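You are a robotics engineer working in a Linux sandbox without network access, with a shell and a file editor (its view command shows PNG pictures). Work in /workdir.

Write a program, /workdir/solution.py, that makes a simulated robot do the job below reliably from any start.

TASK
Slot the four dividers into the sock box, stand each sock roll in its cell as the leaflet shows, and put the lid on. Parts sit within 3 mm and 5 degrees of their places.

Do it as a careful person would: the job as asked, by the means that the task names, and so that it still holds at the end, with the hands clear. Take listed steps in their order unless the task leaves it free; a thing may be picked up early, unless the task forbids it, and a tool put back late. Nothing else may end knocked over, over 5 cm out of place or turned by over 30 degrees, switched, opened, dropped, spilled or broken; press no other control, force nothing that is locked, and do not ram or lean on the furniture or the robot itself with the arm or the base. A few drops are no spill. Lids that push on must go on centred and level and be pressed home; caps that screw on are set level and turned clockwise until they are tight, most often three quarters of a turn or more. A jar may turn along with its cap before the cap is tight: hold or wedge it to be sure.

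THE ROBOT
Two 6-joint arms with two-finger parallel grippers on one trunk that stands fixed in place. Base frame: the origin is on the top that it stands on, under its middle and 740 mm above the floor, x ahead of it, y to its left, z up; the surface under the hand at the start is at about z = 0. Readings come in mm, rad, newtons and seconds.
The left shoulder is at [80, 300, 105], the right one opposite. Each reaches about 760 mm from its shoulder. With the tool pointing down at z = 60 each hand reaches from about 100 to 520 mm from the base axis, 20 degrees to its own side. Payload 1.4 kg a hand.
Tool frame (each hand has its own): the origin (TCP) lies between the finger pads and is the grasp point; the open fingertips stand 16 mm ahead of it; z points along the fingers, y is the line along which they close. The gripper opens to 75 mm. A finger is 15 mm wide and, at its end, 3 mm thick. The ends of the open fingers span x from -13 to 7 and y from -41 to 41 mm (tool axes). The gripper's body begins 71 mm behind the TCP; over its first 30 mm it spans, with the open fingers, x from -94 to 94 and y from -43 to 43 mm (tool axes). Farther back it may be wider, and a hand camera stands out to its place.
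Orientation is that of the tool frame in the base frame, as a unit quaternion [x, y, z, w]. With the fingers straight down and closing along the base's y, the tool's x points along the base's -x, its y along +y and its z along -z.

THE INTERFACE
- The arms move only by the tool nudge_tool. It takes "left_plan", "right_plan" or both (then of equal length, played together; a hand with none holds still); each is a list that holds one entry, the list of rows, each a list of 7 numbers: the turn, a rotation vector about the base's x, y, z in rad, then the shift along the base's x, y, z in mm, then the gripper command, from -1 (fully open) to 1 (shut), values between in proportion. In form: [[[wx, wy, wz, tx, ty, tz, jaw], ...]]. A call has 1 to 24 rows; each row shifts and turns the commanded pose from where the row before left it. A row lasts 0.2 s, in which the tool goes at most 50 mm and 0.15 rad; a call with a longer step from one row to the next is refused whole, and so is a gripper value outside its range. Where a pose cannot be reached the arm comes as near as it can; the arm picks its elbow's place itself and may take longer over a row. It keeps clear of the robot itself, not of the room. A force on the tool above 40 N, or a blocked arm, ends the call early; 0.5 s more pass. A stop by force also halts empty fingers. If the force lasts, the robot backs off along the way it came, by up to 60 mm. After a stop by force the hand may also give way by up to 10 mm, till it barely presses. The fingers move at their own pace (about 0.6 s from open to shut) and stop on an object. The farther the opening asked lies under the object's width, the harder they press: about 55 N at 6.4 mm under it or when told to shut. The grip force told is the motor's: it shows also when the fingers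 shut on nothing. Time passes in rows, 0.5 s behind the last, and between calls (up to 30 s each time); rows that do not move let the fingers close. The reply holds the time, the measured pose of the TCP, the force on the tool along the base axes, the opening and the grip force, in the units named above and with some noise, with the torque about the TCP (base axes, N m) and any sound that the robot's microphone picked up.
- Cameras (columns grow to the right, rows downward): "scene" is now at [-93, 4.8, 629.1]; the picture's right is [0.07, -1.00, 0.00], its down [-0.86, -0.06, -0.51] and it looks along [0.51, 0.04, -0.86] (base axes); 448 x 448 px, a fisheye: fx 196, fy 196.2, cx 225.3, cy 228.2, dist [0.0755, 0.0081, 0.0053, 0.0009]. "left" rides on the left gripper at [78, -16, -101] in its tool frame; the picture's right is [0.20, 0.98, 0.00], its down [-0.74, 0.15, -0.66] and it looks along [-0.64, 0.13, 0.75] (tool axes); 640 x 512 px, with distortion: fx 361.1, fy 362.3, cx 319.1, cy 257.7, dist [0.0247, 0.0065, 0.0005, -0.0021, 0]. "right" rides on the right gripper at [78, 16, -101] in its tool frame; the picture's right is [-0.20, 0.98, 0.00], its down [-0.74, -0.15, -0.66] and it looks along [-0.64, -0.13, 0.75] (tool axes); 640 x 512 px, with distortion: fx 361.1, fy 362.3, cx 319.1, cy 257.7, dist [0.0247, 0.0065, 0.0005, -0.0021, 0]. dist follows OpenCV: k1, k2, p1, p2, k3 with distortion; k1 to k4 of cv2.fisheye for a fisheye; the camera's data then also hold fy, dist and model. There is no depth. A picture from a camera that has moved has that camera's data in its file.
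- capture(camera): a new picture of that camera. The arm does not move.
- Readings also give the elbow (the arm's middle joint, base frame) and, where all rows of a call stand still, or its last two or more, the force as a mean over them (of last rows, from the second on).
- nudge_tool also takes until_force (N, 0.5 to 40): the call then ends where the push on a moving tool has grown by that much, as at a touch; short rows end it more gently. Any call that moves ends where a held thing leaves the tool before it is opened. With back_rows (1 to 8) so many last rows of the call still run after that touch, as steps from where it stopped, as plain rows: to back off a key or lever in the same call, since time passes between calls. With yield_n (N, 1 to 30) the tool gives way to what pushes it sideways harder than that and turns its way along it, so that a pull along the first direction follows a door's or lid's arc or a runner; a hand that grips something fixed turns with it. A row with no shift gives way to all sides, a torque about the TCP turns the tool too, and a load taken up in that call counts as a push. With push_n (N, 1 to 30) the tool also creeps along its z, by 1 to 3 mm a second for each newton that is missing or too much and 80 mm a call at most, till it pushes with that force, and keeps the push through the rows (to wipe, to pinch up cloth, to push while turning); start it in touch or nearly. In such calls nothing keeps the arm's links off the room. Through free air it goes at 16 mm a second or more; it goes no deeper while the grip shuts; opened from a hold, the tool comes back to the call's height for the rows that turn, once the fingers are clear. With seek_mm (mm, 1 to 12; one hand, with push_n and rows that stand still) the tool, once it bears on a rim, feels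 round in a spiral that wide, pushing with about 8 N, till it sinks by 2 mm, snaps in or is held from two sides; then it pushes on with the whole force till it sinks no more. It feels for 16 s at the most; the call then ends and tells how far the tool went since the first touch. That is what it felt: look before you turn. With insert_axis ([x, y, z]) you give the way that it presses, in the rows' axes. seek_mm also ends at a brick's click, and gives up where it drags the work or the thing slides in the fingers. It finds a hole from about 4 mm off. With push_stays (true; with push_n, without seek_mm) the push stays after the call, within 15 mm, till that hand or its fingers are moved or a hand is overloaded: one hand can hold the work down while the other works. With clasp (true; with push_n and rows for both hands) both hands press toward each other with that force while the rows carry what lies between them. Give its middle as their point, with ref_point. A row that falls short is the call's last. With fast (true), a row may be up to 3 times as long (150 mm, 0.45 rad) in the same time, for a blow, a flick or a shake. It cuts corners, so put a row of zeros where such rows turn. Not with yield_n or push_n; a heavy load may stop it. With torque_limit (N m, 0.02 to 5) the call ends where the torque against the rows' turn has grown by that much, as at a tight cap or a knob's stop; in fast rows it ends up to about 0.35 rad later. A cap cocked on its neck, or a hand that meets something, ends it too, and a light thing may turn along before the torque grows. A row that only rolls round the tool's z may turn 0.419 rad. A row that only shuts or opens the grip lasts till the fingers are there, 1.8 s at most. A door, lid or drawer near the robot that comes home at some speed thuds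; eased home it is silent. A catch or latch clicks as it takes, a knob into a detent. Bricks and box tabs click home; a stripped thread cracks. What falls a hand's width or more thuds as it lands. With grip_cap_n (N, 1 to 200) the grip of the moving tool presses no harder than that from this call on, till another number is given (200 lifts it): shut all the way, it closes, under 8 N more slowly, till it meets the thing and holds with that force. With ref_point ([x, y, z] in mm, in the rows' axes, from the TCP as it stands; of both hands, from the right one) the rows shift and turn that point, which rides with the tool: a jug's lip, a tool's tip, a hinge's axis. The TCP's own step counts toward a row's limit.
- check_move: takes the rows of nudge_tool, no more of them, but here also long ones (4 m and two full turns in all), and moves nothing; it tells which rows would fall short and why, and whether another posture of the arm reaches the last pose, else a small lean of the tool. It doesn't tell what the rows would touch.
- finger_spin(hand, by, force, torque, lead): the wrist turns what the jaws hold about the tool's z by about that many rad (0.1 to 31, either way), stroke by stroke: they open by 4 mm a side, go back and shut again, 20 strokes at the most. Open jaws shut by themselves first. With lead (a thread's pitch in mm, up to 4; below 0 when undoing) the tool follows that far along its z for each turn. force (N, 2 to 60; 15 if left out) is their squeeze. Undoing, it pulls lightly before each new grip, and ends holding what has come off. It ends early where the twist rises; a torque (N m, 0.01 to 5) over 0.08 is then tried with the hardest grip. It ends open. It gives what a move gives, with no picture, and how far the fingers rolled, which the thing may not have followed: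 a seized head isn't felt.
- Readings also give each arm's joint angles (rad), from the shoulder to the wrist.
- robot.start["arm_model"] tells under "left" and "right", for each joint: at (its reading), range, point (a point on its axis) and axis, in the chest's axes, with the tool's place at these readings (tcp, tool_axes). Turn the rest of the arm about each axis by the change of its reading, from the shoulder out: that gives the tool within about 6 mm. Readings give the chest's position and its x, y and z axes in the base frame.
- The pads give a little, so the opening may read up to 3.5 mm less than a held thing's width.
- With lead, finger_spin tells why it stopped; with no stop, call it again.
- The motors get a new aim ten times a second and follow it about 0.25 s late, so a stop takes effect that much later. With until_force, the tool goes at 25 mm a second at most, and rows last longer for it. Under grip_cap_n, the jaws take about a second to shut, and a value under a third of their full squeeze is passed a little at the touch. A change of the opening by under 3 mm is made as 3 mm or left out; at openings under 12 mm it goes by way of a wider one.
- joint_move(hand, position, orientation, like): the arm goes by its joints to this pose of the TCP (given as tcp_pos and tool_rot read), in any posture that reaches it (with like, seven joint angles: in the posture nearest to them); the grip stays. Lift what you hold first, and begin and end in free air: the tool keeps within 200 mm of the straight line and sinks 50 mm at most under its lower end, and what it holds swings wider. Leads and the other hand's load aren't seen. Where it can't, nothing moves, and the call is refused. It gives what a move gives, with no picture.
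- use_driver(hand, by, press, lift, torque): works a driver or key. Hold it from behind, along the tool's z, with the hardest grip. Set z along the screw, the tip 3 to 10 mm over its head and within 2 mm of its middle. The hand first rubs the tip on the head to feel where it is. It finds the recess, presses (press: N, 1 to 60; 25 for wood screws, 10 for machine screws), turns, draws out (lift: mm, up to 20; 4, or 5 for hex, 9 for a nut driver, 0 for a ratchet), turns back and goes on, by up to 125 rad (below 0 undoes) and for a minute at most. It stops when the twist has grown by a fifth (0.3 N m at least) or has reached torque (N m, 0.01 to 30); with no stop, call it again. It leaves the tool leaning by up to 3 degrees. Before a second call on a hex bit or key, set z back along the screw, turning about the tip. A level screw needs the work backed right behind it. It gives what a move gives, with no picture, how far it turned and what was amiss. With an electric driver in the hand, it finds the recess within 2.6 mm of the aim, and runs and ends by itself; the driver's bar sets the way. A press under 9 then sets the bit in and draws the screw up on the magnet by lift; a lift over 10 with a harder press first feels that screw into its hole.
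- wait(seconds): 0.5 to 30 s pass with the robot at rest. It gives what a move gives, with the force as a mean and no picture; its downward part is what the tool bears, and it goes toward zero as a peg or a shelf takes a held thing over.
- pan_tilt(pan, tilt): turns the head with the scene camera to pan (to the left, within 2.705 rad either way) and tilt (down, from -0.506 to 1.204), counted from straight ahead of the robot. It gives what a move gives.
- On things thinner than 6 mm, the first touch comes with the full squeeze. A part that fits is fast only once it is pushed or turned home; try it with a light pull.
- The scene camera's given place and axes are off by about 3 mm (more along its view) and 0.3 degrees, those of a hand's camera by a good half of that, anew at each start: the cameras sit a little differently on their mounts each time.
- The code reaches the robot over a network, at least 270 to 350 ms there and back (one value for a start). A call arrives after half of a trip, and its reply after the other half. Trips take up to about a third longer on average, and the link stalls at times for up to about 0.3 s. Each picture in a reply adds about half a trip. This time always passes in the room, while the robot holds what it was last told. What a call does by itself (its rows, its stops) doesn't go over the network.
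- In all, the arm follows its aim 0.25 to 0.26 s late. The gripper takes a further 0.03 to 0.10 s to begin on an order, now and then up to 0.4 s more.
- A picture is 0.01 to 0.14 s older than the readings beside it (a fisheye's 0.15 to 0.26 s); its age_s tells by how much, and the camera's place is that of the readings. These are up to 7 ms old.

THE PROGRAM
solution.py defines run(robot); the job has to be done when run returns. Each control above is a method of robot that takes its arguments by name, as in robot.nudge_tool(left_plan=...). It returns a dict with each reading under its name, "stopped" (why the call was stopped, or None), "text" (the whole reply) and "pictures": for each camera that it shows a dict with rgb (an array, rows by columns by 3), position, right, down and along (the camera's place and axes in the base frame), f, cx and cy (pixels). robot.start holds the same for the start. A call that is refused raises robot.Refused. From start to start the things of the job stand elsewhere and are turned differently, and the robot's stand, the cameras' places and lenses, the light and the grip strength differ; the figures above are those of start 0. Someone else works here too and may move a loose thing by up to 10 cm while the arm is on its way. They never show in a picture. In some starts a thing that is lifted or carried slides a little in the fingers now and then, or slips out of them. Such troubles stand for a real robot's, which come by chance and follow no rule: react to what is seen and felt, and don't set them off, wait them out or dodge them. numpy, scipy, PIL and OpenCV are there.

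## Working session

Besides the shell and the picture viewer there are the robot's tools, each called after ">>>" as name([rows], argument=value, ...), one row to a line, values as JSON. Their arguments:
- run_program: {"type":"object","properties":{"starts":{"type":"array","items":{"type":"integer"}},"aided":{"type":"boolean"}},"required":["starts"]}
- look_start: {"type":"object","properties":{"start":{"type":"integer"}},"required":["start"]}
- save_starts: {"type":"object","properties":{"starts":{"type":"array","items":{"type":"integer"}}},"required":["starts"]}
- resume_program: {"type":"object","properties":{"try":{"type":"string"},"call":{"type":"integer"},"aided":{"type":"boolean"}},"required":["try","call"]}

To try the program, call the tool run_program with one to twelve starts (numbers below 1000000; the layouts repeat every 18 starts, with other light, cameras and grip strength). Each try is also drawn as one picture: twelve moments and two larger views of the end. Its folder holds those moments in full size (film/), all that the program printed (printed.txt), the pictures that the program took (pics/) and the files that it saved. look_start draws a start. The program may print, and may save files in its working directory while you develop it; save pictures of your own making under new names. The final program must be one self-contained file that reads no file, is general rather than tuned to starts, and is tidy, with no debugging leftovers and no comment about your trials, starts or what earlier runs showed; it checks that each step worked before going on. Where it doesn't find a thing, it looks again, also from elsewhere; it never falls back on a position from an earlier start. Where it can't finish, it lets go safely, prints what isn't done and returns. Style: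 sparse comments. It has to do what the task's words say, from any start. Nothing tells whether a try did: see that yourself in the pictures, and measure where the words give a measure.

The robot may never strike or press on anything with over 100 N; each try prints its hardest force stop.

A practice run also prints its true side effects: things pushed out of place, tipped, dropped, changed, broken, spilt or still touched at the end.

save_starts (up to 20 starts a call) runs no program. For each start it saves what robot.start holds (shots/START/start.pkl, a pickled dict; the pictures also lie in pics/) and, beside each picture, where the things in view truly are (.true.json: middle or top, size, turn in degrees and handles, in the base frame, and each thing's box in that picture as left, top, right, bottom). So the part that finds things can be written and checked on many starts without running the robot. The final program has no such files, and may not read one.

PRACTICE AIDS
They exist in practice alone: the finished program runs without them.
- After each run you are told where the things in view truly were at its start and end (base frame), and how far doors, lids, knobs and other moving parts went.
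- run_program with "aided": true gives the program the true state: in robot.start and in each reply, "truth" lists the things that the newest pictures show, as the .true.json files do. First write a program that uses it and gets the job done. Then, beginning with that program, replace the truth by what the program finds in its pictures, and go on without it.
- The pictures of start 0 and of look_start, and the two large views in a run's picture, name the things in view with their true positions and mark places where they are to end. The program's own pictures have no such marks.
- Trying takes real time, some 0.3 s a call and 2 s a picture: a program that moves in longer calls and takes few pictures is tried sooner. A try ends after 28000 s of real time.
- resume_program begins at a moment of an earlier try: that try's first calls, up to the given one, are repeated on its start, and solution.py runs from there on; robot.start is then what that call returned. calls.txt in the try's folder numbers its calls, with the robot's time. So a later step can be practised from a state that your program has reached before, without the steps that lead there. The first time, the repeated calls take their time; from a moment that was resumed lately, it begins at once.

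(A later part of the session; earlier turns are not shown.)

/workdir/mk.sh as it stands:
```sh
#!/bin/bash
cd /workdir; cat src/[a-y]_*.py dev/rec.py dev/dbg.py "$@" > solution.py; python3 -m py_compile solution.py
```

>>> run_program(starts=[201,202,203,204,205,206,207,208,209,210,211,214])

```text
start 201: the program ran to its end; ended at 1517 s after 737 calls; force stops 0; side effects: none; picture: runs/060_start201/film.png
truly, at the start (base frame, mm): long divider middle [169.0, 473.0, 24.0], turned -90.0 degrees; short divider middle [194.0, 490.0, 32.0], turned -90.0 degrees; long divider middle [347.0, 468.0, 24.0], turned -99.0 degrees; short divider middle [228.0, 490.0, 32.0], turned -90.0 degrees; black sock roll middle [142.0, -233.0, 32.0], turned 60.0 degrees; grey sock roll middle [340.0, -40.0, 32.0], turned -101.0 degrees; white sock roll middle [313.0, -194.0, 32.0], turned 42.0 degrees; blue sock roll middle [100.0, -55.0, 32.0], turned 4.0 degrees; green sock roll middle [467.0, -193.0, 32.0], turned 29.0 degrees; teal sock roll middle [432.0, -93.0, 32.0], turned 108.0 degrees; red sock roll middle [275.0, -359.0, 32.0], turned -62.0 degrees; yellow sock roll middle [143.0, 26.0, 32.0], turned -142.0 degrees; pink sock roll middle [249.0, -66.0, 32.0], turned 58.0 degrees; sock box lid middle [568.0, 528.0, 18.0], turned -112.0 degrees; sock box middle [325.0, 180.0, 40.0], turned -90.0 degrees; leaflet middle [659.0, 101.0, 133.0], turned -89.0 degrees
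truly, at the end (base frame, mm): long divider middle [289.0, 181.0, 30.0], turned 90.0 degrees; short divider middle [326.0, 137.0, 30.0], turned -180.0 degrees; long divider middle [363.0, 181.0, 30.0], turned 90.0 degrees; short divider middle [326.0, 225.0, 30.0], turned -180.0 degrees; black sock roll middle [400.0, 269.0, 38.0], turned -136.0 degrees; grey sock roll middle [400.0, 179.0, 38.0], turned -56.0 degrees; white sock roll middle [400.0, 92.0, 38.0], turned 117.0 degrees; blue sock roll middle [325.0, 268.0, 38.0], turned 34.0 degrees; green sock roll middle [325.0, 181.0, 38.0], turned -166.0 degrees; teal sock roll middle [326.0, 91.0, 38.0], turned 107.0 degrees; red sock roll middle [251.0, 267.0, 38.0], turned -137.0 degrees; yellow sock roll middle [251.0, 180.0, 38.0], turned -81.0 degrees; pink sock roll middle [253.0, 92.0, 38.0], turned 104.0 degrees; sock box lid middle [325.0, 180.0, 92.0], turned -90.0 degrees
The box is filled and shut.

start 202: the program ran to its end; ended at 1260 s after 637 calls; force stops 0; side effects: none; picture: runs/060_start202/film.png
truly, at the start (base frame, mm): long divider middle [351.0, 619.0, 24.0], turned -94.0 degrees; short divider middle [194.0, 590.0, 32.0], turned -90.0 degrees; long divider middle [316.0, 610.0, 24.0], turned -88.0 degrees; short divider middle [228.0, 590.0, 32.0], turned -90.0 degrees; black sock roll middle [95.0, -62.0, 32.0], turned 21.0 degrees; grey sock roll middle [527.0, -201.0, 32.0], turned 95.0 degrees; white sock roll middle [313.0, -228.0, 32.0], turned 100.0 degrees; blue sock roll middle [132.0, 126.0, 32.0], turned -169.0 degrees; green sock roll middle [363.0, 11.0, 32.0], turned 179.0 degrees; teal sock roll middle [526.0, -89.0, 32.0], turned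 45.0 degrees; red sock roll middle [494.0, 232.0, 32.0], turned -177.0 degrees; yellow sock roll middle [199.0, -17.0, 32.0], turned -94.0 degrees; pink sock roll middle [290.0, 53.0, 32.0], turned -39.0 degrees; sock box lid middle [550.0, 676.0, 18.0], turned -71.0 degrees; sock box middle [325.0, 280.0, 40.0], turned -90.0 degrees; leaflet middle [654.0, 217.0, 133.0], turned -88.0 degrees
truly, at the end (base frame, mm): long divider middle [289.0, 281.0, 30.0], turned -90.0 degrees; short divider middle [326.0, 237.0, 30.0], turned -180.0 degrees; long divider middle [363.0, 281.0, 30.0], turned 90.0 degrees; short divider middle [326.0, 325.0, 30.0], turned 180.0 degrees; black sock roll middle [399.0, 367.0, 38.0], turned 156.0 degrees; grey sock roll middle [399.0, 281.0, 38.0], turned -70.0 degrees; white sock roll middle [400.0, 193.0, 38.0], turned 131.0 degrees; blue sock roll middle [326.0, 369.0, 38.0], turned -79.0 degrees; green sock roll middle [326.0, 280.0, 38.0], turned -135.0 degrees; teal sock roll middle [325.0, 192.0, 38.0], turned 149.0 degrees; red sock roll middle [252.0, 368.0, 38.0], turned -162.0 degrees; yellow sock roll middle [250.0, 281.0, 38.0], turned -33.0 degrees; pink sock roll middle [251.0, 192.0, 38.0], turned -8.0 degrees; sock box lid middle [326.0, 280.0, 92.0], turned -90.0 degrees
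The box is filled and shut.

start 203: the program ran to its end; ended at 1585 s after 768 calls; force stops 0; side effects: none; picture: runs/060_start203/film.png
truly, at the start (base frame, mm): long divider middle [132.0, 479.0, 24.0], turned -103.0 degrees; short divider middle [194.0, 490.0, 32.0], turned -90.0 degrees; long divider middle [373.0, 509.0, 24.0], turned -86.0 degrees; short divider middle [228.0, 490.0, 32.0], turned -90.0 degrees; black sock roll middle [490.0, 12.0, 32.0], turned 55.0 degrees; grey sock roll middle [324.0, -44.0, 32.0], turned 80.0 degrees; white sock roll middle [512.0, 174.0, 32.0], turned 68.0 degrees; blue sock roll middle [146.0, -34.0, 32.0], turned -108.0 degrees; green sock roll middle [383.0, -206.0, 32.0], turned -154.0 degrees; teal sock roll middle [331.0, -125.0, 32.0], turned 62.0 degrees; red sock roll middle [484.0, -106.0, 32.0], turned 32.0 degrees; yellow sock roll middle [59.0, 156.0, 32.0], turned -88.0 degrees; pink sock roll middle [463.0, -284.0, 32.0], turned 171.0 degrees; sock box lid middle [556.0, 549.0, 18.0], turned 10.0 degrees; sock box middle [325.0, 180.0, 40.0], turned -90.0 degrees; leaflet middle [674.0, 120.0, 133.0], turned -90.0 degrees
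truly, at the end (base frame, mm): long divider middle [288.0, 181.0, 30.0], turned 90.0 degrees; short divider middle [325.0, 136.0, 30.0], turned 180.0 degrees; long divider middle [362.0, 181.0, 30.0], turned 90.0 degrees; short divider middle [326.0, 224.0, 30.0], turned -180.0 degrees; black sock roll middle [399.0, 268.0, 38.0], turned 131.0 degrees; grey sock roll middle [400.0, 179.0, 38.0], turned 141.0 degrees; white sock roll middle [399.0, 92.0, 38.0], turned 69.0 degrees; blue sock roll middle [325.0, 269.0, 38.0], turned -78.0 degrees; green sock roll middle [324.0, 181.0, 38.0], turned 26.0 degrees; teal sock roll middle [326.0, 92.0, 38.0], turned 77.0 degrees; red sock roll middle [252.0, 268.0, 38.0], turned -177.0 degrees; yellow sock roll middle [252.0, 180.0, 38.0], turned -13.0 degrees; pink sock roll middle [250.0, 92.0, 38.0], turned -9.0 degrees; sock box lid middle [326.0, 179.0, 92.0], turned -90.0 degrees
The box is filled and shut.

start 204: the program ran to its end; ended at 1426 s after 707 calls; force stops 0; side effects: none; picture: runs/060_start204/film.png
truly, at the start (base frame, mm): long divider middle [169.0, 593.0, 24.0], turned -90.0 degrees; short divider middle [194.0, 590.0, 32.0], turned -90.0 degrees; long divider middle [351.0, 567.0, 24.0], turned -95.0 degrees; short divider middle [228.0, 590.0, 32.0], turned -90.0 degrees; black sock roll middle [94.0, -31.0, 32.0], turned 74.0 degrees; grey sock roll middle [463.0, 20.0, 32.0], turned -165.0 degrees; white sock roll middle [477.0, -101.0, 32.0], turned -155.0 degrees; blue sock roll middle [160.0, 319.0, 32.0], turned 46.0 degrees; green sock roll middle [516.0, -214.0, 32.0], turned 62.0 degrees; teal sock roll middle [120.0, 193.0, 32.0], turned -118.0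 degrees; red sock roll middle [343.0, -145.0, 32.0], turned -45.0 degrees; yellow sock roll middle [240.0, -54.0, 32.0], turned 172.0 degrees; pink sock roll middle [497.0, 97.0, 32.0], turned -160.0 degrees; sock box lid middle [592.0, 621.0, 18.0], turned -176.0 degrees; sock box middle [325.0, 280.0, 40.0], turned -90.0 degrees; leaflet middle [647.0, 192.0, 133.0], turned -88.0 degrees
truly, at the end (base frame, mm): long divider middle [289.0, 281.0, 30.0], turned 90.0 degrees; short divider middle [326.0, 237.0, 30.0], turned -180.0 degrees; long divider middle [363.0, 281.0, 30.0], turned 90.0 degrees; short divider middle [326.0, 325.0, 30.0], turned -180.0 degrees; black sock roll middle [398.0, 368.0, 38.0], turned -92.0 degrees; grey sock roll middle [399.0, 279.0, 38.0], turned -135.0 degrees; white sock roll middle [400.0, 192.0, 38.0], turned -140.0 degrees; blue sock roll middle [324.0, 368.0, 38.0], turned -59.0 degrees; green sock roll middle [324.0, 280.0, 38.0], turned -147.0 degrees; teal sock roll middle [326.0, 193.0, 38.0], turned -43.0 degrees; red sock roll middle [252.0, 368.0, 38.0], turned 60.0 degrees; yellow sock roll middle [252.0, 280.0, 38.0], turned -127.0 degrees; pink sock roll middle [251.0, 191.0, 38.0], turned -161.0 degrees; sock box lid middle [325.0, 280.0, 92.0], turned 90.0 degrees
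The box is filled and shut.

start 205: the program ran to its end; ended at 1219 s after 650 calls; force stops 0; side effects: none; picture: runs/060_start205/film.png
truly, at the start (base frame, mm): long divider middle [262.0, 590.0, 32.0], turned -90.0 degrees; short divider middle [194.0, 590.0, 32.0], turned -90.0 degrees; long divider middle [309.0, 568.0, 32.0], turned -90.0 degrees; short divider middle [228.0, 590.0, 32.0], turned -90.0 degrees; black sock roll middle [413.0, 71.0, 32.0], turned 122.0 degrees; grey sock roll middle [378.0, -121.0, 32.0], turned -1.0 degrees; white sock roll middle [265.0, 67.0, 32.0], turned 8.0 degrees; blue sock roll middle [106.0, -84.0, 32.0], turned -15.0 degrees; green sock roll middle [272.0, -56.0, 32.0], turned 121.0 degrees; teal sock roll middle [119.0, 194.0, 32.0], turned -18.0 degrees; red sock roll middle [479.0, -24.0, 32.0], turned -8.0 degrees; yellow sock roll middle [86.0, 106.0, 32.0], turned 29.0 degrees; pink sock roll middle [491.0, 173.0, 32.0], turned 84.0 degrees; sock box lid middle [522.0, 713.0, 18.0], turned 158.0 degrees; sock box middle [325.0, 280.0, 40.0], turned -90.0 degrees; leaflet middle [674.0, 220.0, 133.0], turned -90.0 degrees
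truly, at the end (base frame, mm): long divider middle [289.0, 281.0, 30.0], turned -90.0 degrees; short divider middle [326.0, 237.0, 30.0], turned -180.0 degrees; long divider middle [363.0, 281.0, 30.0], turned -90.0 degrees; short divider middle [326.0, 326.0, 30.0], turned -180.0 degrees; black sock roll middle [400.0, 367.0, 38.0], turned -133.0 degrees; grey sock roll middle [399.0, 280.0, 38.0], turned 59.0 degrees; white sock roll middle [398.0, 192.0, 38.0], turned 24.0 degrees; blue sock roll middle [326.0, 369.0, 38.0], turned 105.0 degrees; green sock roll middle [326.0, 281.0, 38.0], turned -179.0 degrees; teal sock roll middle [324.0, 192.0, 38.0], turned 42.0 degrees; red sock roll middle [253.0, 368.0, 38.0], turned 37.0 degrees; yellow sock roll middle [251.0, 281.0, 38.0], turned 104.0 degrees; pink sock roll middle [251.0, 192.0, 38.0], turned 84.0 degrees; sock box lid middle [326.0, 280.0, 92.0], turned 90.0 degrees
The box is filled and shut.

start 206: the program ran to its end; ended at 1469 s after 745 calls; force stops 0; side effects: none; picture: runs/060_start206/film.png
truly, at the start (base frame, mm): long divider middle [338.0, 477.0, 24.0], turned -84.0 degrees; short divider middle [194.0, 490.0, 32.0], turned -90.0 degrees; long divider middle [296.0, 490.0, 32.0], turned -90.0 degrees; short divider middle [228.0, 490.0, 32.0], turned -90.0 degrees; black sock roll middle [336.0, -89.0, 32.0], turned 112.0 degrees; grey sock roll middle [95.0, -78.0, 32.0], turned 36.0 degrees; white sock roll middle [442.0, -179.0, 32.0], turned -41.0 degrees; blue sock roll middle [357.0, -320.0, 32.0], turned -75.0 degrees; green sock roll middle [345.0, -240.0, 32.0], turned 34.0 degrees; teal sock roll middle [515.0, 141.0, 32.0], turned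 160.0 degrees; red sock roll middle [515.0, -17.0, 32.0], turned -106.0 degrees; yellow sock roll middle [306.0, -9.0, 32.0], turned -104.0 degrees; pink sock roll middle [143.0, 84.0, 32.0], turned 154.0 degrees; sock box lid middle [550.0, 552.0, 18.0], turned 140.0 degrees; sock box middle [325.0, 180.0, 40.0], turned -90.0 degrees; leaflet middle [675.0, 129.0, 133.0], turned -91.0 degrees
truly, at the end (base frame, mm): long divider middle [289.0, 180.0, 30.0], turned 90.0 degrees; short divider middle [326.0, 136.0, 30.0], turned 180.0 degrees; long divider middle [363.0, 180.0, 30.0], turned 90.0 degrees; short divider middle [325.0, 224.0, 30.0], turned 180.0 degrees; black sock roll middle [401.0, 269.0, 38.0], turned -172.0 degrees; grey sock roll middle [399.0, 180.0, 38.0], turned 142.0 degrees; white sock roll middle [398.0, 92.0, 38.0], turned 4.0 degrees; blue sock roll middle [325.0, 267.0, 38.0], turned 76.0 degrees; green sock roll middle [326.0, 180.0, 38.0], turned 158.0 degrees; teal sock roll middle [325.0, 91.0, 38.0], turned 130.0 degrees; red sock roll middle [252.0, 269.0, 38.0], turned -75.0 degrees; yellow sock roll middle [250.0, 180.0, 38.0], turned -44.0 degrees; pink sock roll middle [251.0, 92.0, 38.0], turned -86.0 degrees; sock box lid middle [325.0, 180.0, 92.0], turned 90.0 degrees
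Setback: the long divider is not seen in its slot
Setback: left arm stopped: stopped in row 5 (left hand): the held thing left the tool; the commanded pose is now the measured one
The box is filled and shut.

start 207: the program ran to its end; ended at 1272 s after 664 calls; force stops 0; side effects: none; picture: runs/060_start207/film.png
truly, at the start (base frame, mm): long divider middle [157.0, 593.0, 24.0], turned -84.0 degrees; short divider middle [194.0, 590.0, 32.0], turned -90.0 degrees; long divider middle [296.0, 589.0, 32.0], turned -90.0 degrees; short divider middle [228.0, 590.0, 32.0], turned -90.0 degrees; black sock roll middle [338.0, -117.0, 32.0], turned 106.0 degrees; grey sock roll middle [256.0, -130.0, 32.0], turned -34.0 degrees; white sock roll middle [483.0, -50.0, 32.0], turned -110.0 degrees; blue sock roll middle [191.0, -43.0, 32.0], turned 16.0 degrees; green sock roll middle [391.0, -8.0, 32.0], turned -48.0 degrees; teal sock roll middle [347.0, 85.0, 32.0], turned 108.0 degrees; red sock roll middle [167.0, 89.0, 32.0], turned -54.0 degrees; yellow sock roll middle [370.0, -226.0, 32.0], turned 24.0 degrees; pink sock roll middle [504.0, 179.0, 32.0], turned -148.0 degrees; sock box lid middle [459.0, 595.0, 18.0], turned -83.0 degrees; sock box middle [325.0, 280.0, 40.0], turned -90.0 degrees; leaflet middle [675.0, 159.0, 133.0], turned -88.0 degrees
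truly, at the end (base frame, mm): long divider middle [289.0, 281.0, 30.0], turned -90.0 degrees; short divider middle [325.0, 237.0, 30.0], turned -180.0 degrees; long divider middle [363.0, 281.0, 30.0], turned -90.0 degrees; short divider middle [326.0, 325.0, 30.0], turned -180.0 degrees; black sock roll middle [400.0, 369.0, 38.0], turned -135.0 degrees; grey sock roll middle [399.0, 280.0, 38.0], turned 26.0 degrees; white sock roll middle [400.0, 193.0, 38.0], turned -130.0 degrees; blue sock roll middle [325.0, 367.0, 38.0], turned 46.0 degrees; green sock roll middle [325.0, 279.0, 38.0], turned -4.0 degrees; teal sock roll middle [325.0, 191.0, 38.0], turned -163.0 degrees; red sock roll middle [251.0, 368.0, 38.0], turned -24.0 degrees; yellow sock roll middle [251.0, 281.0, 38.0], turned -170.0 degrees; pink sock roll middle [252.0, 192.0, 38.0], turned -148.0 degrees; sock box lid middle [325.0, 280.0, 92.0], turned -90.0 degrees
Setback: the white roll is not where it was
The box is filled and shut.

start 208: the program ran to its end; ended at 1387 s after 687 calls; force stops 0; side effects: none; picture: runs/060_start208/film.png
truly, at the start (base frame, mm): long divider middle [330.0, 601.0, 24.0], turned -84.0 degrees; short divider middle [194.0, 590.0, 32.0], turned -90.0 degrees; long divider middle [296.0, 590.0, 32.0], turned -90.0 degrees; short divider middle [228.0, 590.0, 32.0], turned -90.0 degrees; black sock roll middle [172.0, 91.0, 32.0], turned 50.0 degrees; grey sock roll middle [272.0, -90.0, 32.0], turned 95.0 degrees; white sock roll middle [435.0, -2.0, 32.0], turned 104.0 degrees; blue sock roll middle [200.0, -3.0, 32.0], turned -44.0 degrees; green sock roll middle [348.0, -252.0, 32.0], turned 132.0 degrees; teal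 sock roll middle [332.0, 36.0, 32.0], turned 160.0 degrees; red sock roll middle [497.0, 181.0, 32.0], turned -23.0 degrees; yellow sock roll middle [474.0, -131.0, 32.0], turned -42.0 degrees; pink sock roll middle [63.0, -155.0, 32.0], turned 103.0 degrees; sock box lid middle [536.0, 694.0, 18.0], turned 162.0 degrees; sock box middle [325.0, 280.0, 40.0], turned -90.0 degrees; leaflet middle [675.0, 229.0, 133.0], turned -88.0 degrees
truly, at the end (base frame, mm): long divider middle [289.0, 281.0, 30.0], turned 90.0 degrees; short divider middle [326.0, 237.0, 30.0], turned 180.0 degrees; long divider middle [363.0, 281.0, 30.0], turned 90.0 degrees; short divider middle [326.0, 325.0, 30.0], turned -180.0 degrees; black sock roll middle [399.0, 368.0, 38.0], turned 67.0 degrees; grey sock roll middle [400.0, 282.0, 38.0], turned 156.0 degrees; white sock roll middle [399.0, 193.0, 38.0], turned 135.0 degrees; blue sock roll middle [326.0, 367.0, 38.0], turned 77.0 degrees; green sock roll middle [324.0, 281.0, 38.0], turned -62.0 degrees; teal sock roll middle [326.0, 191.0, 38.0], turned 161.0 degrees; red sock roll middle [252.0, 368.0, 38.0], turned 8.0 degrees; yellow sock roll middle [250.0, 280.0, 38.0], turned 78.0 degrees; pink sock roll middle [251.0, 192.0, 38.0], turned 178.0 degrees; sock box lid middle [326.0, 279.0, 92.0], turned 90.0 degrees
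Setback: the black roll is not where it was
The box is filled and shut.

start 209: the program ran to its end; ended at 1330 s after 656 calls; force stops 0; side effects: none; picture: runs/060_start209/film.png
truly, at the start (base frame, mm): long divider middle [346.0, 539.0, 24.0], turned -84.0 degrees; short divider middle [194.0, 540.0, 32.0], turned -90.0 degrees; long divider middle [296.0, 540.0, 32.0], turned -90.0 degrees; short divider middle [228.0, 540.0, 32.0], turned -90.0 degrees; black sock roll middle [185.0, 2.0, 32.0], turned 30.0 degrees; grey sock roll middle [143.0, 143.0, 32.0], turned 52.0 degrees; white sock roll middle [492.0, 205.0, 32.0], turned 101.0 degrees; blue sock roll middle [276.0, 24.0, 32.0], turned -54.0 degrees; green sock roll middle [426.0, -205.0, 32.0], turned 54.0 degrees; teal sock roll middle [264.0, -136.0, 32.0], turned 127.0 degrees; red sock roll middle [127.0, -218.0, 32.0], turned -57.0 degrees; yellow sock roll middle [86.0, -90.0, 32.0], turned -78.0 degrees; pink sock roll middle [425.0, -120.0, 32.0], turned 94.0 degrees; sock box lid middle [524.0, 545.0, 18.0], turned 85.0 degrees; sock box middle [325.0, 230.0, 40.0], turned -90.0 degrees; leaflet middle [659.0, 146.0, 133.0], turned -90.0 degrees
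truly, at the end (base frame, mm): long divider middle [289.0, 231.0, 30.0], turned 90.0 degrees; short divider middle [325.0, 186.0, 30.0], turned 180.0 degrees; long divider middle [363.0, 231.0, 30.0], turned 90.0 degrees; short divider middle [325.0, 275.0, 30.0], turned 180.0 degrees; black sock roll middle [400.0, 317.0, 38.0], turned 121.0 degrees; grey sock roll middle [399.0, 231.0, 38.0], turned 81.0 degrees; white sock roll middle [400.0, 141.0, 38.0], turned 72.0 degrees; blue sock roll middle [324.0, 318.0, 38.0], turned -37.0 degrees; green sock roll middle [326.0, 231.0, 38.0], turned -155.0 degrees; teal sock roll middle [326.0, 141.0, 38.0], turned 143.0 degrees; red sock roll middle [250.0, 319.0, 38.0], turned 124.0 degrees; yellow sock roll middle [251.0, 231.0, 38.0], turned -2.0 degrees; pink sock roll middle [252.0, 142.0, 38.0], turned -161.0 degrees; sock box lid middle [325.0, 230.0, 92.0], turned 90.0 degrees
The box is filled and shut.

start 210: the program ran to its end; ended at 1545 s after 769 calls; force stops 0; side effects: none; picture: runs/060_start210/film.png
truly, at the start (base frame, mm): long divider middle [262.0, 490.0, 32.0], turned -90.0 degrees; short divider middle [194.0, 490.0, 32.0], turned -90.0 degrees; long divider middle [157.0, 491.0, 24.0], turned -92.0 degrees; short divider middle [228.0, 490.0, 32.0], turned -90.0 degrees; black sock roll middle [293.0, -5.0, 32.0], turned 154.0 degrees; grey sock roll middle [362.0, -195.0, 32.0], turned -162.0 degrees; white sock roll middle [464.0, 2.0, 32.0], turned 94.0 degrees; blue sock roll middle [386.0, -300.0, 32.0], turned -34.0 degrees; green sock roll middle [521.0, -259.0, 32.0], turned -139.0 degrees; teal sock roll middle [246.0, -116.0, 32.0], turned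 81.0 degrees; red sock roll middle [498.0, 267.0, 32.0], turned 111.0 degrees; yellow sock roll middle [329.0, -96.0, 32.0], turned -103.0 degrees; pink sock roll middle [494.0, -117.0, 32.0], turned -122.0 degrees; sock box lid middle [590.0, 507.0, 18.0], turned 84.0 degrees; sock box middle [325.0, 180.0, 40.0], turned -90.0 degrees; leaflet middle [674.0, 120.0, 133.0], turned -90.0 degrees
truly, at the end (base frame, mm): long divider middle [289.0, 181.0, 30.0], turned 90.0 degrees; short divider middle [326.0, 136.0, 30.0], turned -180.0 degrees; long divider middle [363.0, 181.0, 30.0], turned 90.0 degrees; short divider middle [325.0, 225.0, 30.0], turned -180.0 degrees; black sock roll middle [400.0, 268.0, 38.0], turned -87.0 degrees; grey sock roll middle [399.0, 181.0, 38.0], turned -101.0 degrees; white sock roll middle [399.0, 92.0, 38.0], turned 123.0 degrees; blue sock roll middle [325.0, 269.0, 38.0], turned 146.0 degrees; green sock roll middle [324.0, 180.0, 38.0], turned 56.0 degrees; teal sock roll middle [325.0, 92.0, 38.0], turned 123.0 degrees; red sock roll middle [251.0, 268.0, 38.0], turned 125.0 degrees; yellow sock roll middle [251.0, 180.0, 38.0], turned -58.0 degrees; pink sock roll middle [252.0, 92.0, 38.0], turned 74.0 degrees; sock box lid middle [326.0, 180.0, 92.0], turned 90.0 degrees
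Setback: the teal roll is not where it was
The box is filled and shut.

start 211: the program ran to its end; ended at 1298 s after 652 calls; force stops 0; side effects: none; picture: runs/060_start211/film.png
truly, at the start (base frame, mm): long divider middle [138.0, 542.0, 24.0], turned -95.0 degrees; short divider middle [194.0, 590.0, 32.0], turned -90.0 degrees; long divider middle [334.0, 623.0, 24.0], turned -84.0 degrees; short divider middle [228.0, 590.0, 32.0], turned -90.0 degrees; black sock roll middle [237.0, -58.0, 32.0], turned -150.0 degrees; grey sock roll middle [111.0, -71.0, 32.0], turned 86.0 degrees; white sock roll middle [446.0, 74.0, 32.0], turned -89.0 degrees; blue sock roll middle [360.0, -131.0, 32.0], turned 72.0 degrees; green sock roll middle [581.0, -108.0, 32.0], turned -8.0 degrees; teal sock roll middle [212.0, 85.0, 32.0], turned 91.0 degrees; red sock roll middle [492.0, 152.0, 32.0], turned 2.0 degrees; yellow sock roll middle [328.0, 50.0, 32.0], turned 86.0 degrees; pink sock roll middle [490.0, -241.0, 32.0], turned 104.0 degrees; sock box lid middle [578.0, 638.0, 18.0], turned -139.0 degrees; sock box middle [325.0, 280.0, 40.0], turned -90.0 degrees; leaflet middle [648.0, 196.0, 133.0], turned -91.0 degrees
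truly, at the end (base frame, mm): long divider middle [363.0, 281.0, 30.0], turned 90.0 degrees; short divider middle [326.0, 237.0, 30.0], turned 180.0 degrees; long divider middle [289.0, 281.0, 30.0], turned 90.0 degrees; short divider middle [326.0, 325.0, 30.0], turned 180.0 degrees; black sock roll middle [398.0, 368.0, 38.0], turned -60.0 degrees; grey sock roll middle [399.0, 281.0, 38.0], turned 161.0 degrees; white sock roll middle [398.0, 193.0, 38.0], turned -96.0 degrees; blue sock roll middle [326.0, 367.0, 38.0], turned 162.0 degrees; green sock roll middle [325.0, 281.0, 38.0], turned 113.0 degrees; teal sock roll middle [325.0, 193.0, 38.0], turned 121.0 degrees; red sock roll middle [253.0, 368.0, 38.0], turned 46.0 degrees; yellow sock roll middle [251.0, 281.0, 38.0], turned 131.0 degrees; pink sock roll middle [250.0, 193.0, 38.0], turned -106.0 degrees; sock box lid middle [325.0, 280.0, 92.0], turned -90.0 degrees
Setback: the white roll is not where it was
The box is filled and shut.

start 214: the program ran to its end; ended at 935 s after 325 calls; force stops 0; side effects: none; picture: runs/060_start214/film.png
truly, at the start (base frame, mm): long divider middle [532.0, 444.0, 32.0], turned -135.0 degrees; short divider middle [484.0, 492.0, 32.0], turned -135.0 degrees; long divider middle [613.0, 428.0, 24.0], turned -119.0 degrees; short divider middle [508.0, 468.0, 32.0], turned -135.0 degrees; black sock roll middle [108.0, 87.0, 32.0], turned -92.0 degrees; grey sock roll middle [-61.0, -71.0, 32.0], turned -18.0 degrees; white sock roll middle [288.0, -30.0, 32.0], turned 155.0 degrees; blue sock roll middle [364.0, -90.0, 32.0], turned -143.0 degrees; green sock roll middle [221.0, -79.0, 32.0], turned 65.0 degrees; teal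 sock roll middle [201.0, -198.0, 32.0], turned 18.0 degrees; red sock roll middle [565.0, 136.0, 32.0], turned -159.0 degrees; yellow sock roll middle [20.0, 169.0, 32.0], turned 74.0 degrees; pink sock roll middle [123.0, -160.0, 32.0], turned 179.0 degrees; sock box lid middle [783.0, 250.0, 18.0], turned -20.0 degrees; leaflet middle [498.0, -181.0, 133.0], turned -134.0 degrees; sock box middle [357.0, 180.0, 40.0], turned -135.0 degrees
truly, at the end (base frame, mm): long divider middle [383.0, 153.0, 30.0], turned -135.0 degrees; short divider middle [326.0, 149.0, 30.0], turned 135.0 degrees; long divider middle [331.0, 206.0, 30.0], turned -135.0 degrees; short divider middle [388.0, 210.0, 30.0], turned 135.0 degrees; black sock roll middle [472.0, 190.0, 38.0], turned -2.0 degrees; grey sock roll middle [-113.0, -41.0, 32.0], turned -18.0 degrees; white sock roll middle [288.0, -30.0, 32.0], turned 155.0 degrees; blue sock roll middle [364.0, -90.0, 32.0], turned -143.0 degrees; green sock roll middle [221.0, -79.0, 32.0], turned 65.0 degrees; teal sock roll middle [201.0, -198.0, 32.0], turned 18.0 degrees; red sock roll middle [565.0, 136.0, 32.0], turned -159.0 degrees; yellow sock roll middle [20.0, 169.0, 32.0], turned 74.0 degrees; pink sock roll middle [123.0, -160.0, 32.0], turned 179.0 degrees; sock box lid middle [783.0, 250.0, 18.0], turned -20.0 degrees
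Setback: the grey roll is not where it was
Setback: left arm stopped: out of reach
Setback: left arm stopped: out of reach
Setback: no free way for the left arm
Setback: left arm stopped: out of reach
Setback: left arm stopped: out of reach
Setback: no free way for the left arm
Setback: left arm stopped: out of reach
Not done: grey roll, white roll, blue roll, green roll, teal roll, red roll, yellow roll, pink roll, box lid
```

```bash
cd /workdir; ls runs/060_start214; ls runs/060_start214/pics | wc -l; tail -60 runs/060_start214/calls.txt | cut -c1-260
```

```text
calls.txt
film
film.png
pics
printed.txt
solution.py
104
266 551.9 s nudge_tool
267 553.7 s nudge_tool
268 555.4 s nudge_tool
269 557.0 s nudge_tool
270 558.8 s nudge_tool
271 560.5 s nudge_tool
272 562.1 s nudge_tool
273 563.3 s nudge_tool
274 565.8 s nudge_tool
275 568.4 s nudge_tool
276 570.6 s nudge_tool
277 571.0 s capture
278 578.2 s nudge_tool
279 580.2 s nudge_tool
280 615.1 s nudge_tool
281 620.8 s nudge_tool
282 623.8 s nudge_tool
283 624.1 s capture
284 626.3 s wait
285 628.1 s wait
286 642.6 s nudge_tool
287 648.2 s nudge_tool
288 650.2 s nudge_tool
289 651.5 s pan_tilt
290 651.8 s capture
291 668.6 s nudge_tool
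292 674.2 s nudge_tool
293 677.0 s nudge_tool
294 678.9 s wait
295 680.7 s wait
296 689.9 s nudge_tool
297 691.7 s wait
298 693.5 s wait
299 707.6 s nudge_tool
300 713.5 s nudge_tool
301 716.5 s nudge_tool
302 717.5 s joint_move
303 719.0 s pan_tilt
304 719.4 s capture
305 751.3 s wait
306 753.1 s wait
307 754.9 s pan_tilt
308 755.2 s capture
309 787.1 s nudge_tool
310 792.9 s nudge_tool
311 794.5 s nudge_tool
312 796.3 s wait
313 798.1 s wait
314 824.4 s nudge_tool
315 826.2 s wait
316 828.0 s wait
317 859.8 s wait
318 861.7 s wait
319 887.8 s nudge_tool
320 889.6 s wait
321 921.1 s nudge_tool
322 926.7 s nudge_tool
323 931.8 s nudge_tool
324 932.8 s joint_move
325 934.6 s wait
```

View /workdir/runs/060_start214/film.png

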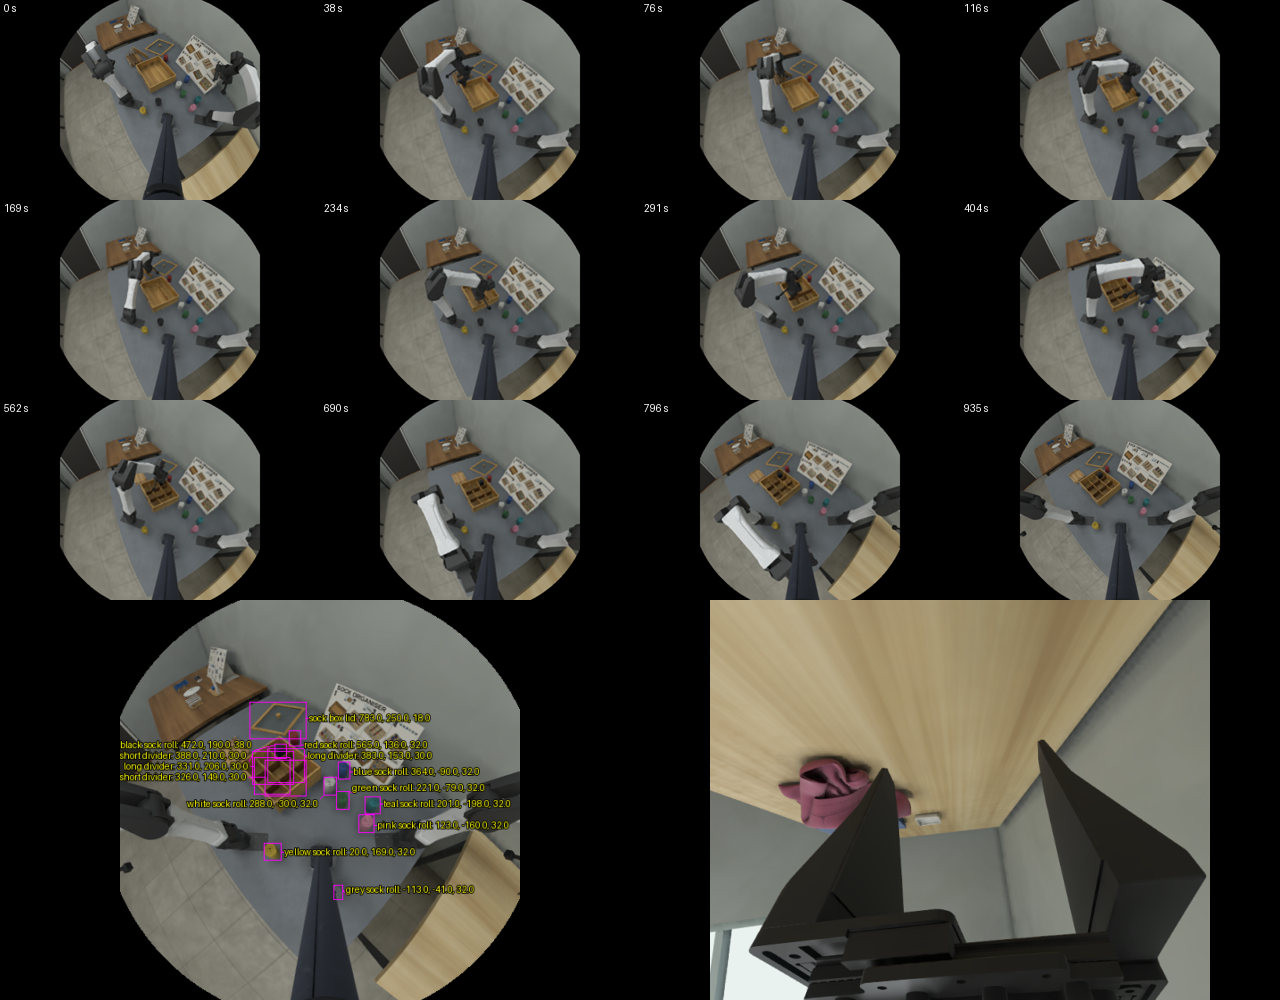

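```bash
cd /workdir; cat dev/r1.py; sed -n 62,140p dev/dbg.py; cat dev/rec.py; ./mk.sh dev/r1.py
```

```text
def run(robot):
    robot = Recorder(robot)
    opt = eval(open('/workdir/dev/opt.txt').read())
    dice = np.random.default_rng(int(np.sum(robot.start['pictures']['scene']['rgb'])) if robot.start['pictures'].get('scene') else 0)
    if opt.get('resume'):
        job, S = _restore(opt['resume'], robot); first = opt.get('step', S.get('step'))
        for a in job.arms: a.read(robot.start)
        for p in job.parts: p.__dict__.setdefault('fallen', None)
        if 'trouble' in opt['resume']:
            job.setbacks = 1
            for a in job.arms: job.recover(a, True)
            job.survey()
    else: job, first = Job(robot), -1
    if first >= 0 or job.attempt(job.read_leaflet):
        log(job.plan)
        rolls = [(Roll, name, cell) for name, cell in zip(job.plan, CELLS)]
        for k, step in enumerate(SLOTS + rolls + rolls + [COVER]):
            if k >= first and k in opt.get('steps', range(99)):
                checkpoint(job, k)
                if k in opt.get('drops', ()): _DROP['rows'] = int(dice.integers(*{Divider: opt.get('rows', (40, 75)), Roll: (8, 45), Lid: (8, 36)}[step[0]]))
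                if not job.attempt(job.assemble, *step) and (job.left.held or job.right.held or not job.seated(step[2]) or job.seated(step[2]).fallen is not None): log('GIVEN UP'); print('GIVEN UP', k); break
    checkpoint(job, 99)
    for arm in job.arms: job.withdraw(arm)
    print('checked', sum(p.checked for p in job.parts), 'calls', robot._n); _draw()
    before = arm.pose()
    Arm.look = _dbg_alook
    try: return _look(self, arm, *a, **k)
    finally:
        v = arm.__dict__.pop('_v', None)
        if v:
            _views.append((n, tag, v)); f = (getattr(v, 'fits', None) or [None])[0]
            log('%3d %-5s %-30s' % (n, arm.name, tag), 'box %s hits %3d share %.2f strain %4.1f' % ('ok' if f.good else '--', f.hits, f.share, f.strain) if f else '', 'moved', (arm.pose() - before)[:3, 3], 'tcp', arm.pose()[:3, 3], 'w %.1f' % arm.width, 'rolls', len(self.loose(Roll)))
Job.look = _dbg_look
_settle = Arm.settle
def _dbg_settle(self, goal, *a, **k):
    n = self.robot._n; e0 = untwist(inv(self.pose()) @ goal)
    _settle(self, goal, *a, **k)
    log('     settle %s calls %d from' % (_where(), self.robot._n - n), e0 / _U, 'to', untwist(inv(self.pose()) @ goal) / _U, 'F', self.force)
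Arm.settle = _dbg_settle
_glide = Arm.glide
def _dbg_glide(self, goal, *a, **k):
    _glide(self, goal, *a, **k)
    log('     glide %d %s z %.1f left' % (self.robot._n, _where(), goal[2, 3]), untwist(inv(self.pose()) @ goal) / _U, 'F', self.force)
Arm.glide = _dbg_glide
_sink = Arm.sink
def _dbg_sink(self, *a, **k):
    r = _sink(self, *a, **k); log('     sink %s left %.1f' % (_where(), r), 'F', self.force); return r
Arm.sink = _dbg_sink
_choose = Job.choose
def _dbg_choose(self, arm, thing, *a, **k):
    t0 = _time.process_time(); r = _choose(self, arm, thing, *a, **k)
    if r[1] is None: log('     choose', arm.name, thing, thing.T[:3, 3], 'none')
    else:
        def yl(T): return '(yaw %.0f lean %.0f)' % (np.arctan2(-T[0, 1], T[1, 1]) / DEG, np.arccos(np.clip(-T[2, 2], -1, 1)) / DEG)
        log('     choose', arm.name, thing, thing.T[:3, 3], 'cost %.0f' % r[0], r[1][:3, 3], yl(thing.T @ r[1]), yl(r[2] @ r[1]), 't %.1f' % (_time.process_time() - t0))
    return r
Job.choose = _dbg_choose
def _wrap_check(name):
    f = getattr(Job, name)
    def g(self, arm, part):
        r = f(self, arm, part); e = untwist(inv(self.box @ part.seat) @ part.T) / _U
        log('CHECK', self.robot._n, part, r, (part.T - self.box @ part.seat)[:3, 3], e[:3]); return r
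    setattr(Job, name, g)
for _n in ('slotted', 'stands', 'covers'): _wrap_check(_n)
_print = print
def print(*a, **k):
    _print(*a, **k)
    if a and isinstance(a[0], str) and a[0].startswith('Setback'): _dbg_complain(_sys._getframe(1).f_locals['self'], _sys.exc_info()[1])
def _dbg_complain(self, t):
    _draw(); _dump(self, 'dbg/trouble_%03d.pkl_' % self.robot._n)
    log('TROUBLE', self.robot._n, repr(t), '/'.join('%s:%d' % (f.name, f.lineno) for f in _tb.extract_tb(t.__traceback__) if 'dbg' not in f.name))
def checkpoint(job, step):
    _draw(); _dump(job, 'cp_%03d.pkl' % job.robot._n, step=step); log('CHECKPOINT call', job.robot._n, 'step', step, 'cpu %.0f' % _time.process_time())
_search = Arm.search
def _dbg_search(self, a, b, free):
    t0 = _time.process_time()
    try: r = None; r = _search(self, a, b, free); return r
    finally: log('SEARCH', _where(), self.name, a, b, 'vias', r and len(r), 'cpu %.1f' % (_time.process_time() - t0))
Arm.search = _dbg_search
_QUIET = []
_trace = Job.trace
def _dbg_trace(self, arm, part):
    t0, T0 = _time.process_time(), part.T
    _view = Job.view
    def view(*a, **k):
        _QUIET.clear(); v = _view(*a, **k); _QUIET.append(1); return v
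    Job.view = view
    try: _trace(self, arm, part)
    finally:
        Job.view = _view; _QUIET.clear()
        name = {'Lid': 'lid', 'Divider': part.name + ' divider', 'Roll': part.name + ' sock'}[type(part).__name__]
        true = [(t['centre'], t['yaw'], t['tilt']) for t in arm.reply.get('truth') or [] if name in t['name']]
        half = {'Lid': 17.5, 'Divider': 24, 'Roll': 32}[type(part).__name__]
        log('TRACE', self.robot._n, part, 'from', T0[:3, 3], '%.0f' % (yaw_of(T0) / DEG), 'to', apply(part.T, Z * half), 'yaw %.1f tilt %.1f' % (yaw_of(part.T) / DEG, np.arccos(min(part.T[2, 2], 1)) / DEG), 'true', true, 'cpu %.1f' % (_time.process_time() - t0))
Job.trace = _dbg_trace
_DROP = dict(rows=None)
_send = Arm.send
def _dbg_send(self, aims):
    if not self.held or _DROP['rows'] is None or self.opening > 0: return _send(self, aims)
    j = _DROP['rows']; _DROP['rows'] -= len(aims)
    if j >= len(aims): return _send(self, aims)
    _DROP['rows'] = None
    rows = []
import pickle as _pickle, os as _os, time as _time


class Recorder:
    def __init__(self, robot):
        self._robot, self._n = robot, 0
        self.start = robot.start
        self._f = open('rec.pkl', 'wb')
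        self._put('start', {}, robot.start)

    def _put(self, name, kw, r):
        r = dict(r)
        r['pictures'] = {c: {k: v for k, v in p.items() if k != 'rgb'} for c, p in (r.get('pictures') or {}).items()}
        _pickle.dump((self._n, name, kw, r), self._f)
        self._f.flush()

    def note(self, what, **kw):
        _pickle.dump((self._n, 'note', dict(what=what, **kw), {}), self._f)
        self._f.flush()

    def __getattr__(self, name):
        f = getattr(self._robot, name)
        if not callable(f) or isinstance(f, type):
            return f

        def call(**kw):
            self._n += 1
            r = f(**kw)
            self._put(name, kw, r)
            return r
        return call


import resource as _res
try: _res.setrlimit(_res.RLIMIT_CPU, (900, 900))
except Exception: pass
```

>>> run_program(starts=[214], aided=true)

```text
start 214: the program ran to its end; ended at 1701 s after 827 calls; force stops 0; side effects: none; picture: runs/061_start214/film.png
truly, at the start (base frame, mm): long divider middle [532.0, 444.0, 32.0], turned -135.0 degrees; short divider middle [484.0, 492.0, 32.0], turned -135.0 degrees; long divider middle [613.0, 428.0, 24.0], turned -119.0 degrees; short divider middle [508.0, 468.0, 32.0], turned -135.0 degrees; black sock roll middle [108.0, 87.0, 32.0], turned -92.0 degrees; grey sock roll middle [-61.0, -71.0, 32.0], turned -18.0 degrees; white sock roll middle [288.0, -30.0, 32.0], turned 155.0 degrees; blue sock roll middle [364.0, -90.0, 32.0], turned -143.0 degrees; green sock roll middle [221.0, -79.0, 32.0], turned 65.0 degrees; teal sock roll middle [201.0, -198.0, 32.0], turned 18.0 degrees; red sock roll middle [565.0, 136.0, 32.0], turned -159.0 degrees; yellow sock roll middle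 [20.0, 169.0, 32.0], turned 74.0 degrees; pink sock roll middle [123.0, -160.0, 32.0], turned 179.0 degrees; sock box lid middle [783.0, 250.0, 18.0], turned -20.0 degrees; leaflet middle [498.0, -181.0, 133.0], turned -134.0 degrees; sock box middle [357.0, 180.0, 40.0], turned -135.0 degrees
truly, at the end (base frame, mm): long divider middle [384.0, 154.0, 30.0], turned -135.0 degrees; short divider middle [326.0, 149.0, 30.0], turned 135.0 degrees; long divider middle [332.0, 206.0, 30.0], turned -135.0 degrees; short divider middle [389.0, 211.0, 30.0], turned 135.0 degrees; black sock roll middle [472.0, 189.0, 38.0], turned -2.0 degrees; grey sock roll middle [410.0, 128.0, 38.0], turned -93.0 degrees; white sock roll middle [346.0, 65.0, 38.0], turned -159.0 degrees; blue sock roll middle [420.0, 243.0, 38.0], turned -83.0 degrees; green sock roll middle [357.0, 178.0, 38.0], turned 125.0 degrees; teal sock roll middle [294.0, 117.0, 38.0], turned 17.0 degrees; red sock roll middle [367.0, 295.0, 38.0], turned -158.0 degrees; yellow sock roll middle [304.0, 233.0, 38.0], turned 133.0 degrees; pink sock roll middle [243.0, 170.0, 38.0], turned -151.0 degrees; sock box lid middle [357.0, 180.0, 92.0], turned -135.0 degrees
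Setback: the long divider was not found
Setback: the long divider was not found
Setback: right arm stopped: out of reach
Setback: right arm stopped: out of reach
checked 14 calls 827
```

```bash
cd /workdir; grep -n "TROUBLE\|SEARCH\|grey" runs/061_start214/log.txt | cut -c1-260 | head -90
```

```text
6:['black', 'grey', 'white', 'blue', 'green', 'teal', 'red', 'yellow', 'pink']
72:TROUBLE 79 Trouble('the long divider was not found') attempt:1839/assemble:1798
77:TROUBLE 93 Trouble('the long divider was not found') attempt:1839/assemble:1798
237:SEARCH find_rolls:1641 left [0.4 0.6 0.8 1.3 1.6 0.1] [ 2.5 -0.1  1.7  1.4  1.6  0.1] vias 3 cpu 1.1
265:     choose left grey roll [-58.7 -69.6   0. ] none
266:     choose left grey roll [120. -64.   0.] cost 29 [ 0.   3.6 53. ] (yaw -90 lean 20) (yaw -45 lean 20) t 0.6
267:     choose left grey roll [-58.7 -69.6   0. ] none
268:     choose right grey roll [-58.7 -69.6   0. ] cost 22 [ 1.9  0.5 54. ] (yaw -165 lean 0) (yaw 75 lean 0) t 0.3
269:     choose left grey roll [120.   8.   0.] cost 29 [ 0.   3.6 53. ] (yaw -90 lean 20) (yaw -45 lean 20) t 0.5
270:     choose left grey roll [-58.7 -69.6   0. ] none
271:     choose right grey roll [-58.7 -69.6   0. ] cost 22 [ 1.9  0.5 54. ] (yaw -165 lean 0) (yaw 75 lean 0) t 0.2
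272:     choose left grey roll [144.  32.   0.] cost 29 [-0.9  3.5 53. ] (yaw -75 lean 20) (yaw -45 lean 20) t 0.5
273:     choose left grey roll [-58.7 -69.6   0. ] none
274:     choose right grey roll [-58.7 -69.6   0. ] cost 23 [ 1.9  0.5 54. ] (yaw -165 lean 0) (yaw 75 lean 0) t 0.2
275:     choose left grey roll [168.  56.   0.] cost 29 [-0.9  3.5 53. ] (yaw -75 lean 20) (yaw -45 lean 20) t 0.5
276:     choose left grey roll [-58.7 -69.6   0. ] none
277:     choose right grey roll [-58.7 -69.6   0. ] cost 25 [ 1.9  0.5 54. ] (yaw -165 lean 0) (yaw 75 lean 0) t 0.2
278:     choose left grey roll [216.  32.   0.] cost 30 [-1.8  3.1 53. ] (yaw -60 lean 20) (yaw -45 lean 20) t 0.4
279:     choose left grey roll [-58.7 -69.6   0. ] none
280:     choose right grey roll [-58.7 -69.6   0. ] cost 25 [ 1.9  0.5 54. ] (yaw -165 lean 0) (yaw 45 lean 0) t 0.3
281:     choose left grey roll [ 72. -88.   0.] cost 31 [ 0.8  3.1 53.3] (yaw -105 lean 15) (yaw -45 lean 15) t 0.8
282:     choose left grey roll [-58.7 -69.6   0. ] none
283:     choose right grey roll [-58.7 -69.6   0. ] cost 24 [ 1.9  0.5 54. ] (yaw -165 lean 0) (yaw 45 lean 0) t 0.3
287:     choose right grey roll [-58.7 -69.6   0. ] cost 22 [ 1.9  0.5 54. ] (yaw -165 lean 0) (yaw 75 lean 0) t 0.2
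288:SEARCH take:1338/relay:1454/take:1343 right [1.4 0.5 1.  1.4 2.  1.2] [ 2.3  0.   1.8  1.2  1.6 -1.1] vias 4 cpu 5.1
293:SEARCH take:1338/relay:1454/carry:1423 right [ 2.3  0.1  1.7  1.3  1.6 -1.1] [1.4 0.  1.7 1.3 1.6 0.1] vias 3 cpu 0.6
301:SEARCH take:1337 right [1.4 0.  1.8 1.2 1.6 0.1] [-2.2  0.2  1.3  0.9  1.6  0. ] vias 3 cpu 1.8
302:     choose left grey roll [120.3 -63.7   0. ] cost 29 [-3.1 -1.8 53. ] (yaw -90 lean 20) (yaw -45 lean 20) t 3.4
304:     choose left grey roll [122.6 -64.5   0. ] cost 29 [ 0.   3.6 53. ] (yaw -90 lean 20) (yaw -45 lean 20) t 0.6
316:CHECK 379 grey roll True [ 0.2 -0.2  0. ] [0. 0. 0.]
453:SEARCH take:1338/relay:1454/take:1343 right [-2.2  0.2  1.3  1.   1.6  0. ] [1.7 0.7 0.9 1.2 1.6 0.1] vias 4 cpu 3.1
457:TROUBLE 613 Trouble('right arm stopped: out of reach') attempt:1839/assemble:1799/take:1338/relay:1454/take:1347/grasp:1360/approach:1356/follow:372/send:349
458:SEARCH  right [1.7 0.8 0.7 1.3 1.6 0.1] [-2.2  0.2  1.3  0.9  1.6  0. ] vias 3 cpu 4.5
479:SEARCH take:1338/relay:1454/take:1343 right [-2.2  0.2  1.3  0.9  1.6 -0. ] [1.7 0.8 0.8 1.1 1.6 0.1] vias 3 cpu 4.9
483:TROUBLE 629 Trouble('right arm stopped: out of reach') attempt:1839/assemble:1799/take:1338/relay:1454/take:1347/grasp:1360/approach:1356/follow:372/send:349
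484:SEARCH  right [1.7 0.7 1.  1.1 1.6 0.1] [-2.2  0.2  1.3  0.9  1.6  0. ] vias 4 cpu 4.5
505:SEARCH take:1338/relay:1454/take:1343 right [-2.2  0.2  1.3  0.9  1.6  0. ] [1.7 0.8 0.8 1.3 1.7 0.7] vias 3 cpu 3.5
517:SEARCH take:1337 right [1.3 0.1 1.8 1.  1.6 0. ] [-2.2  0.2  1.3  0.9  1.6  0. ] vias 4 cpu 2.2
550:CHECK 720 grey roll True [ 0.2 -0.1  0. ] [0. 0. 0.]
```

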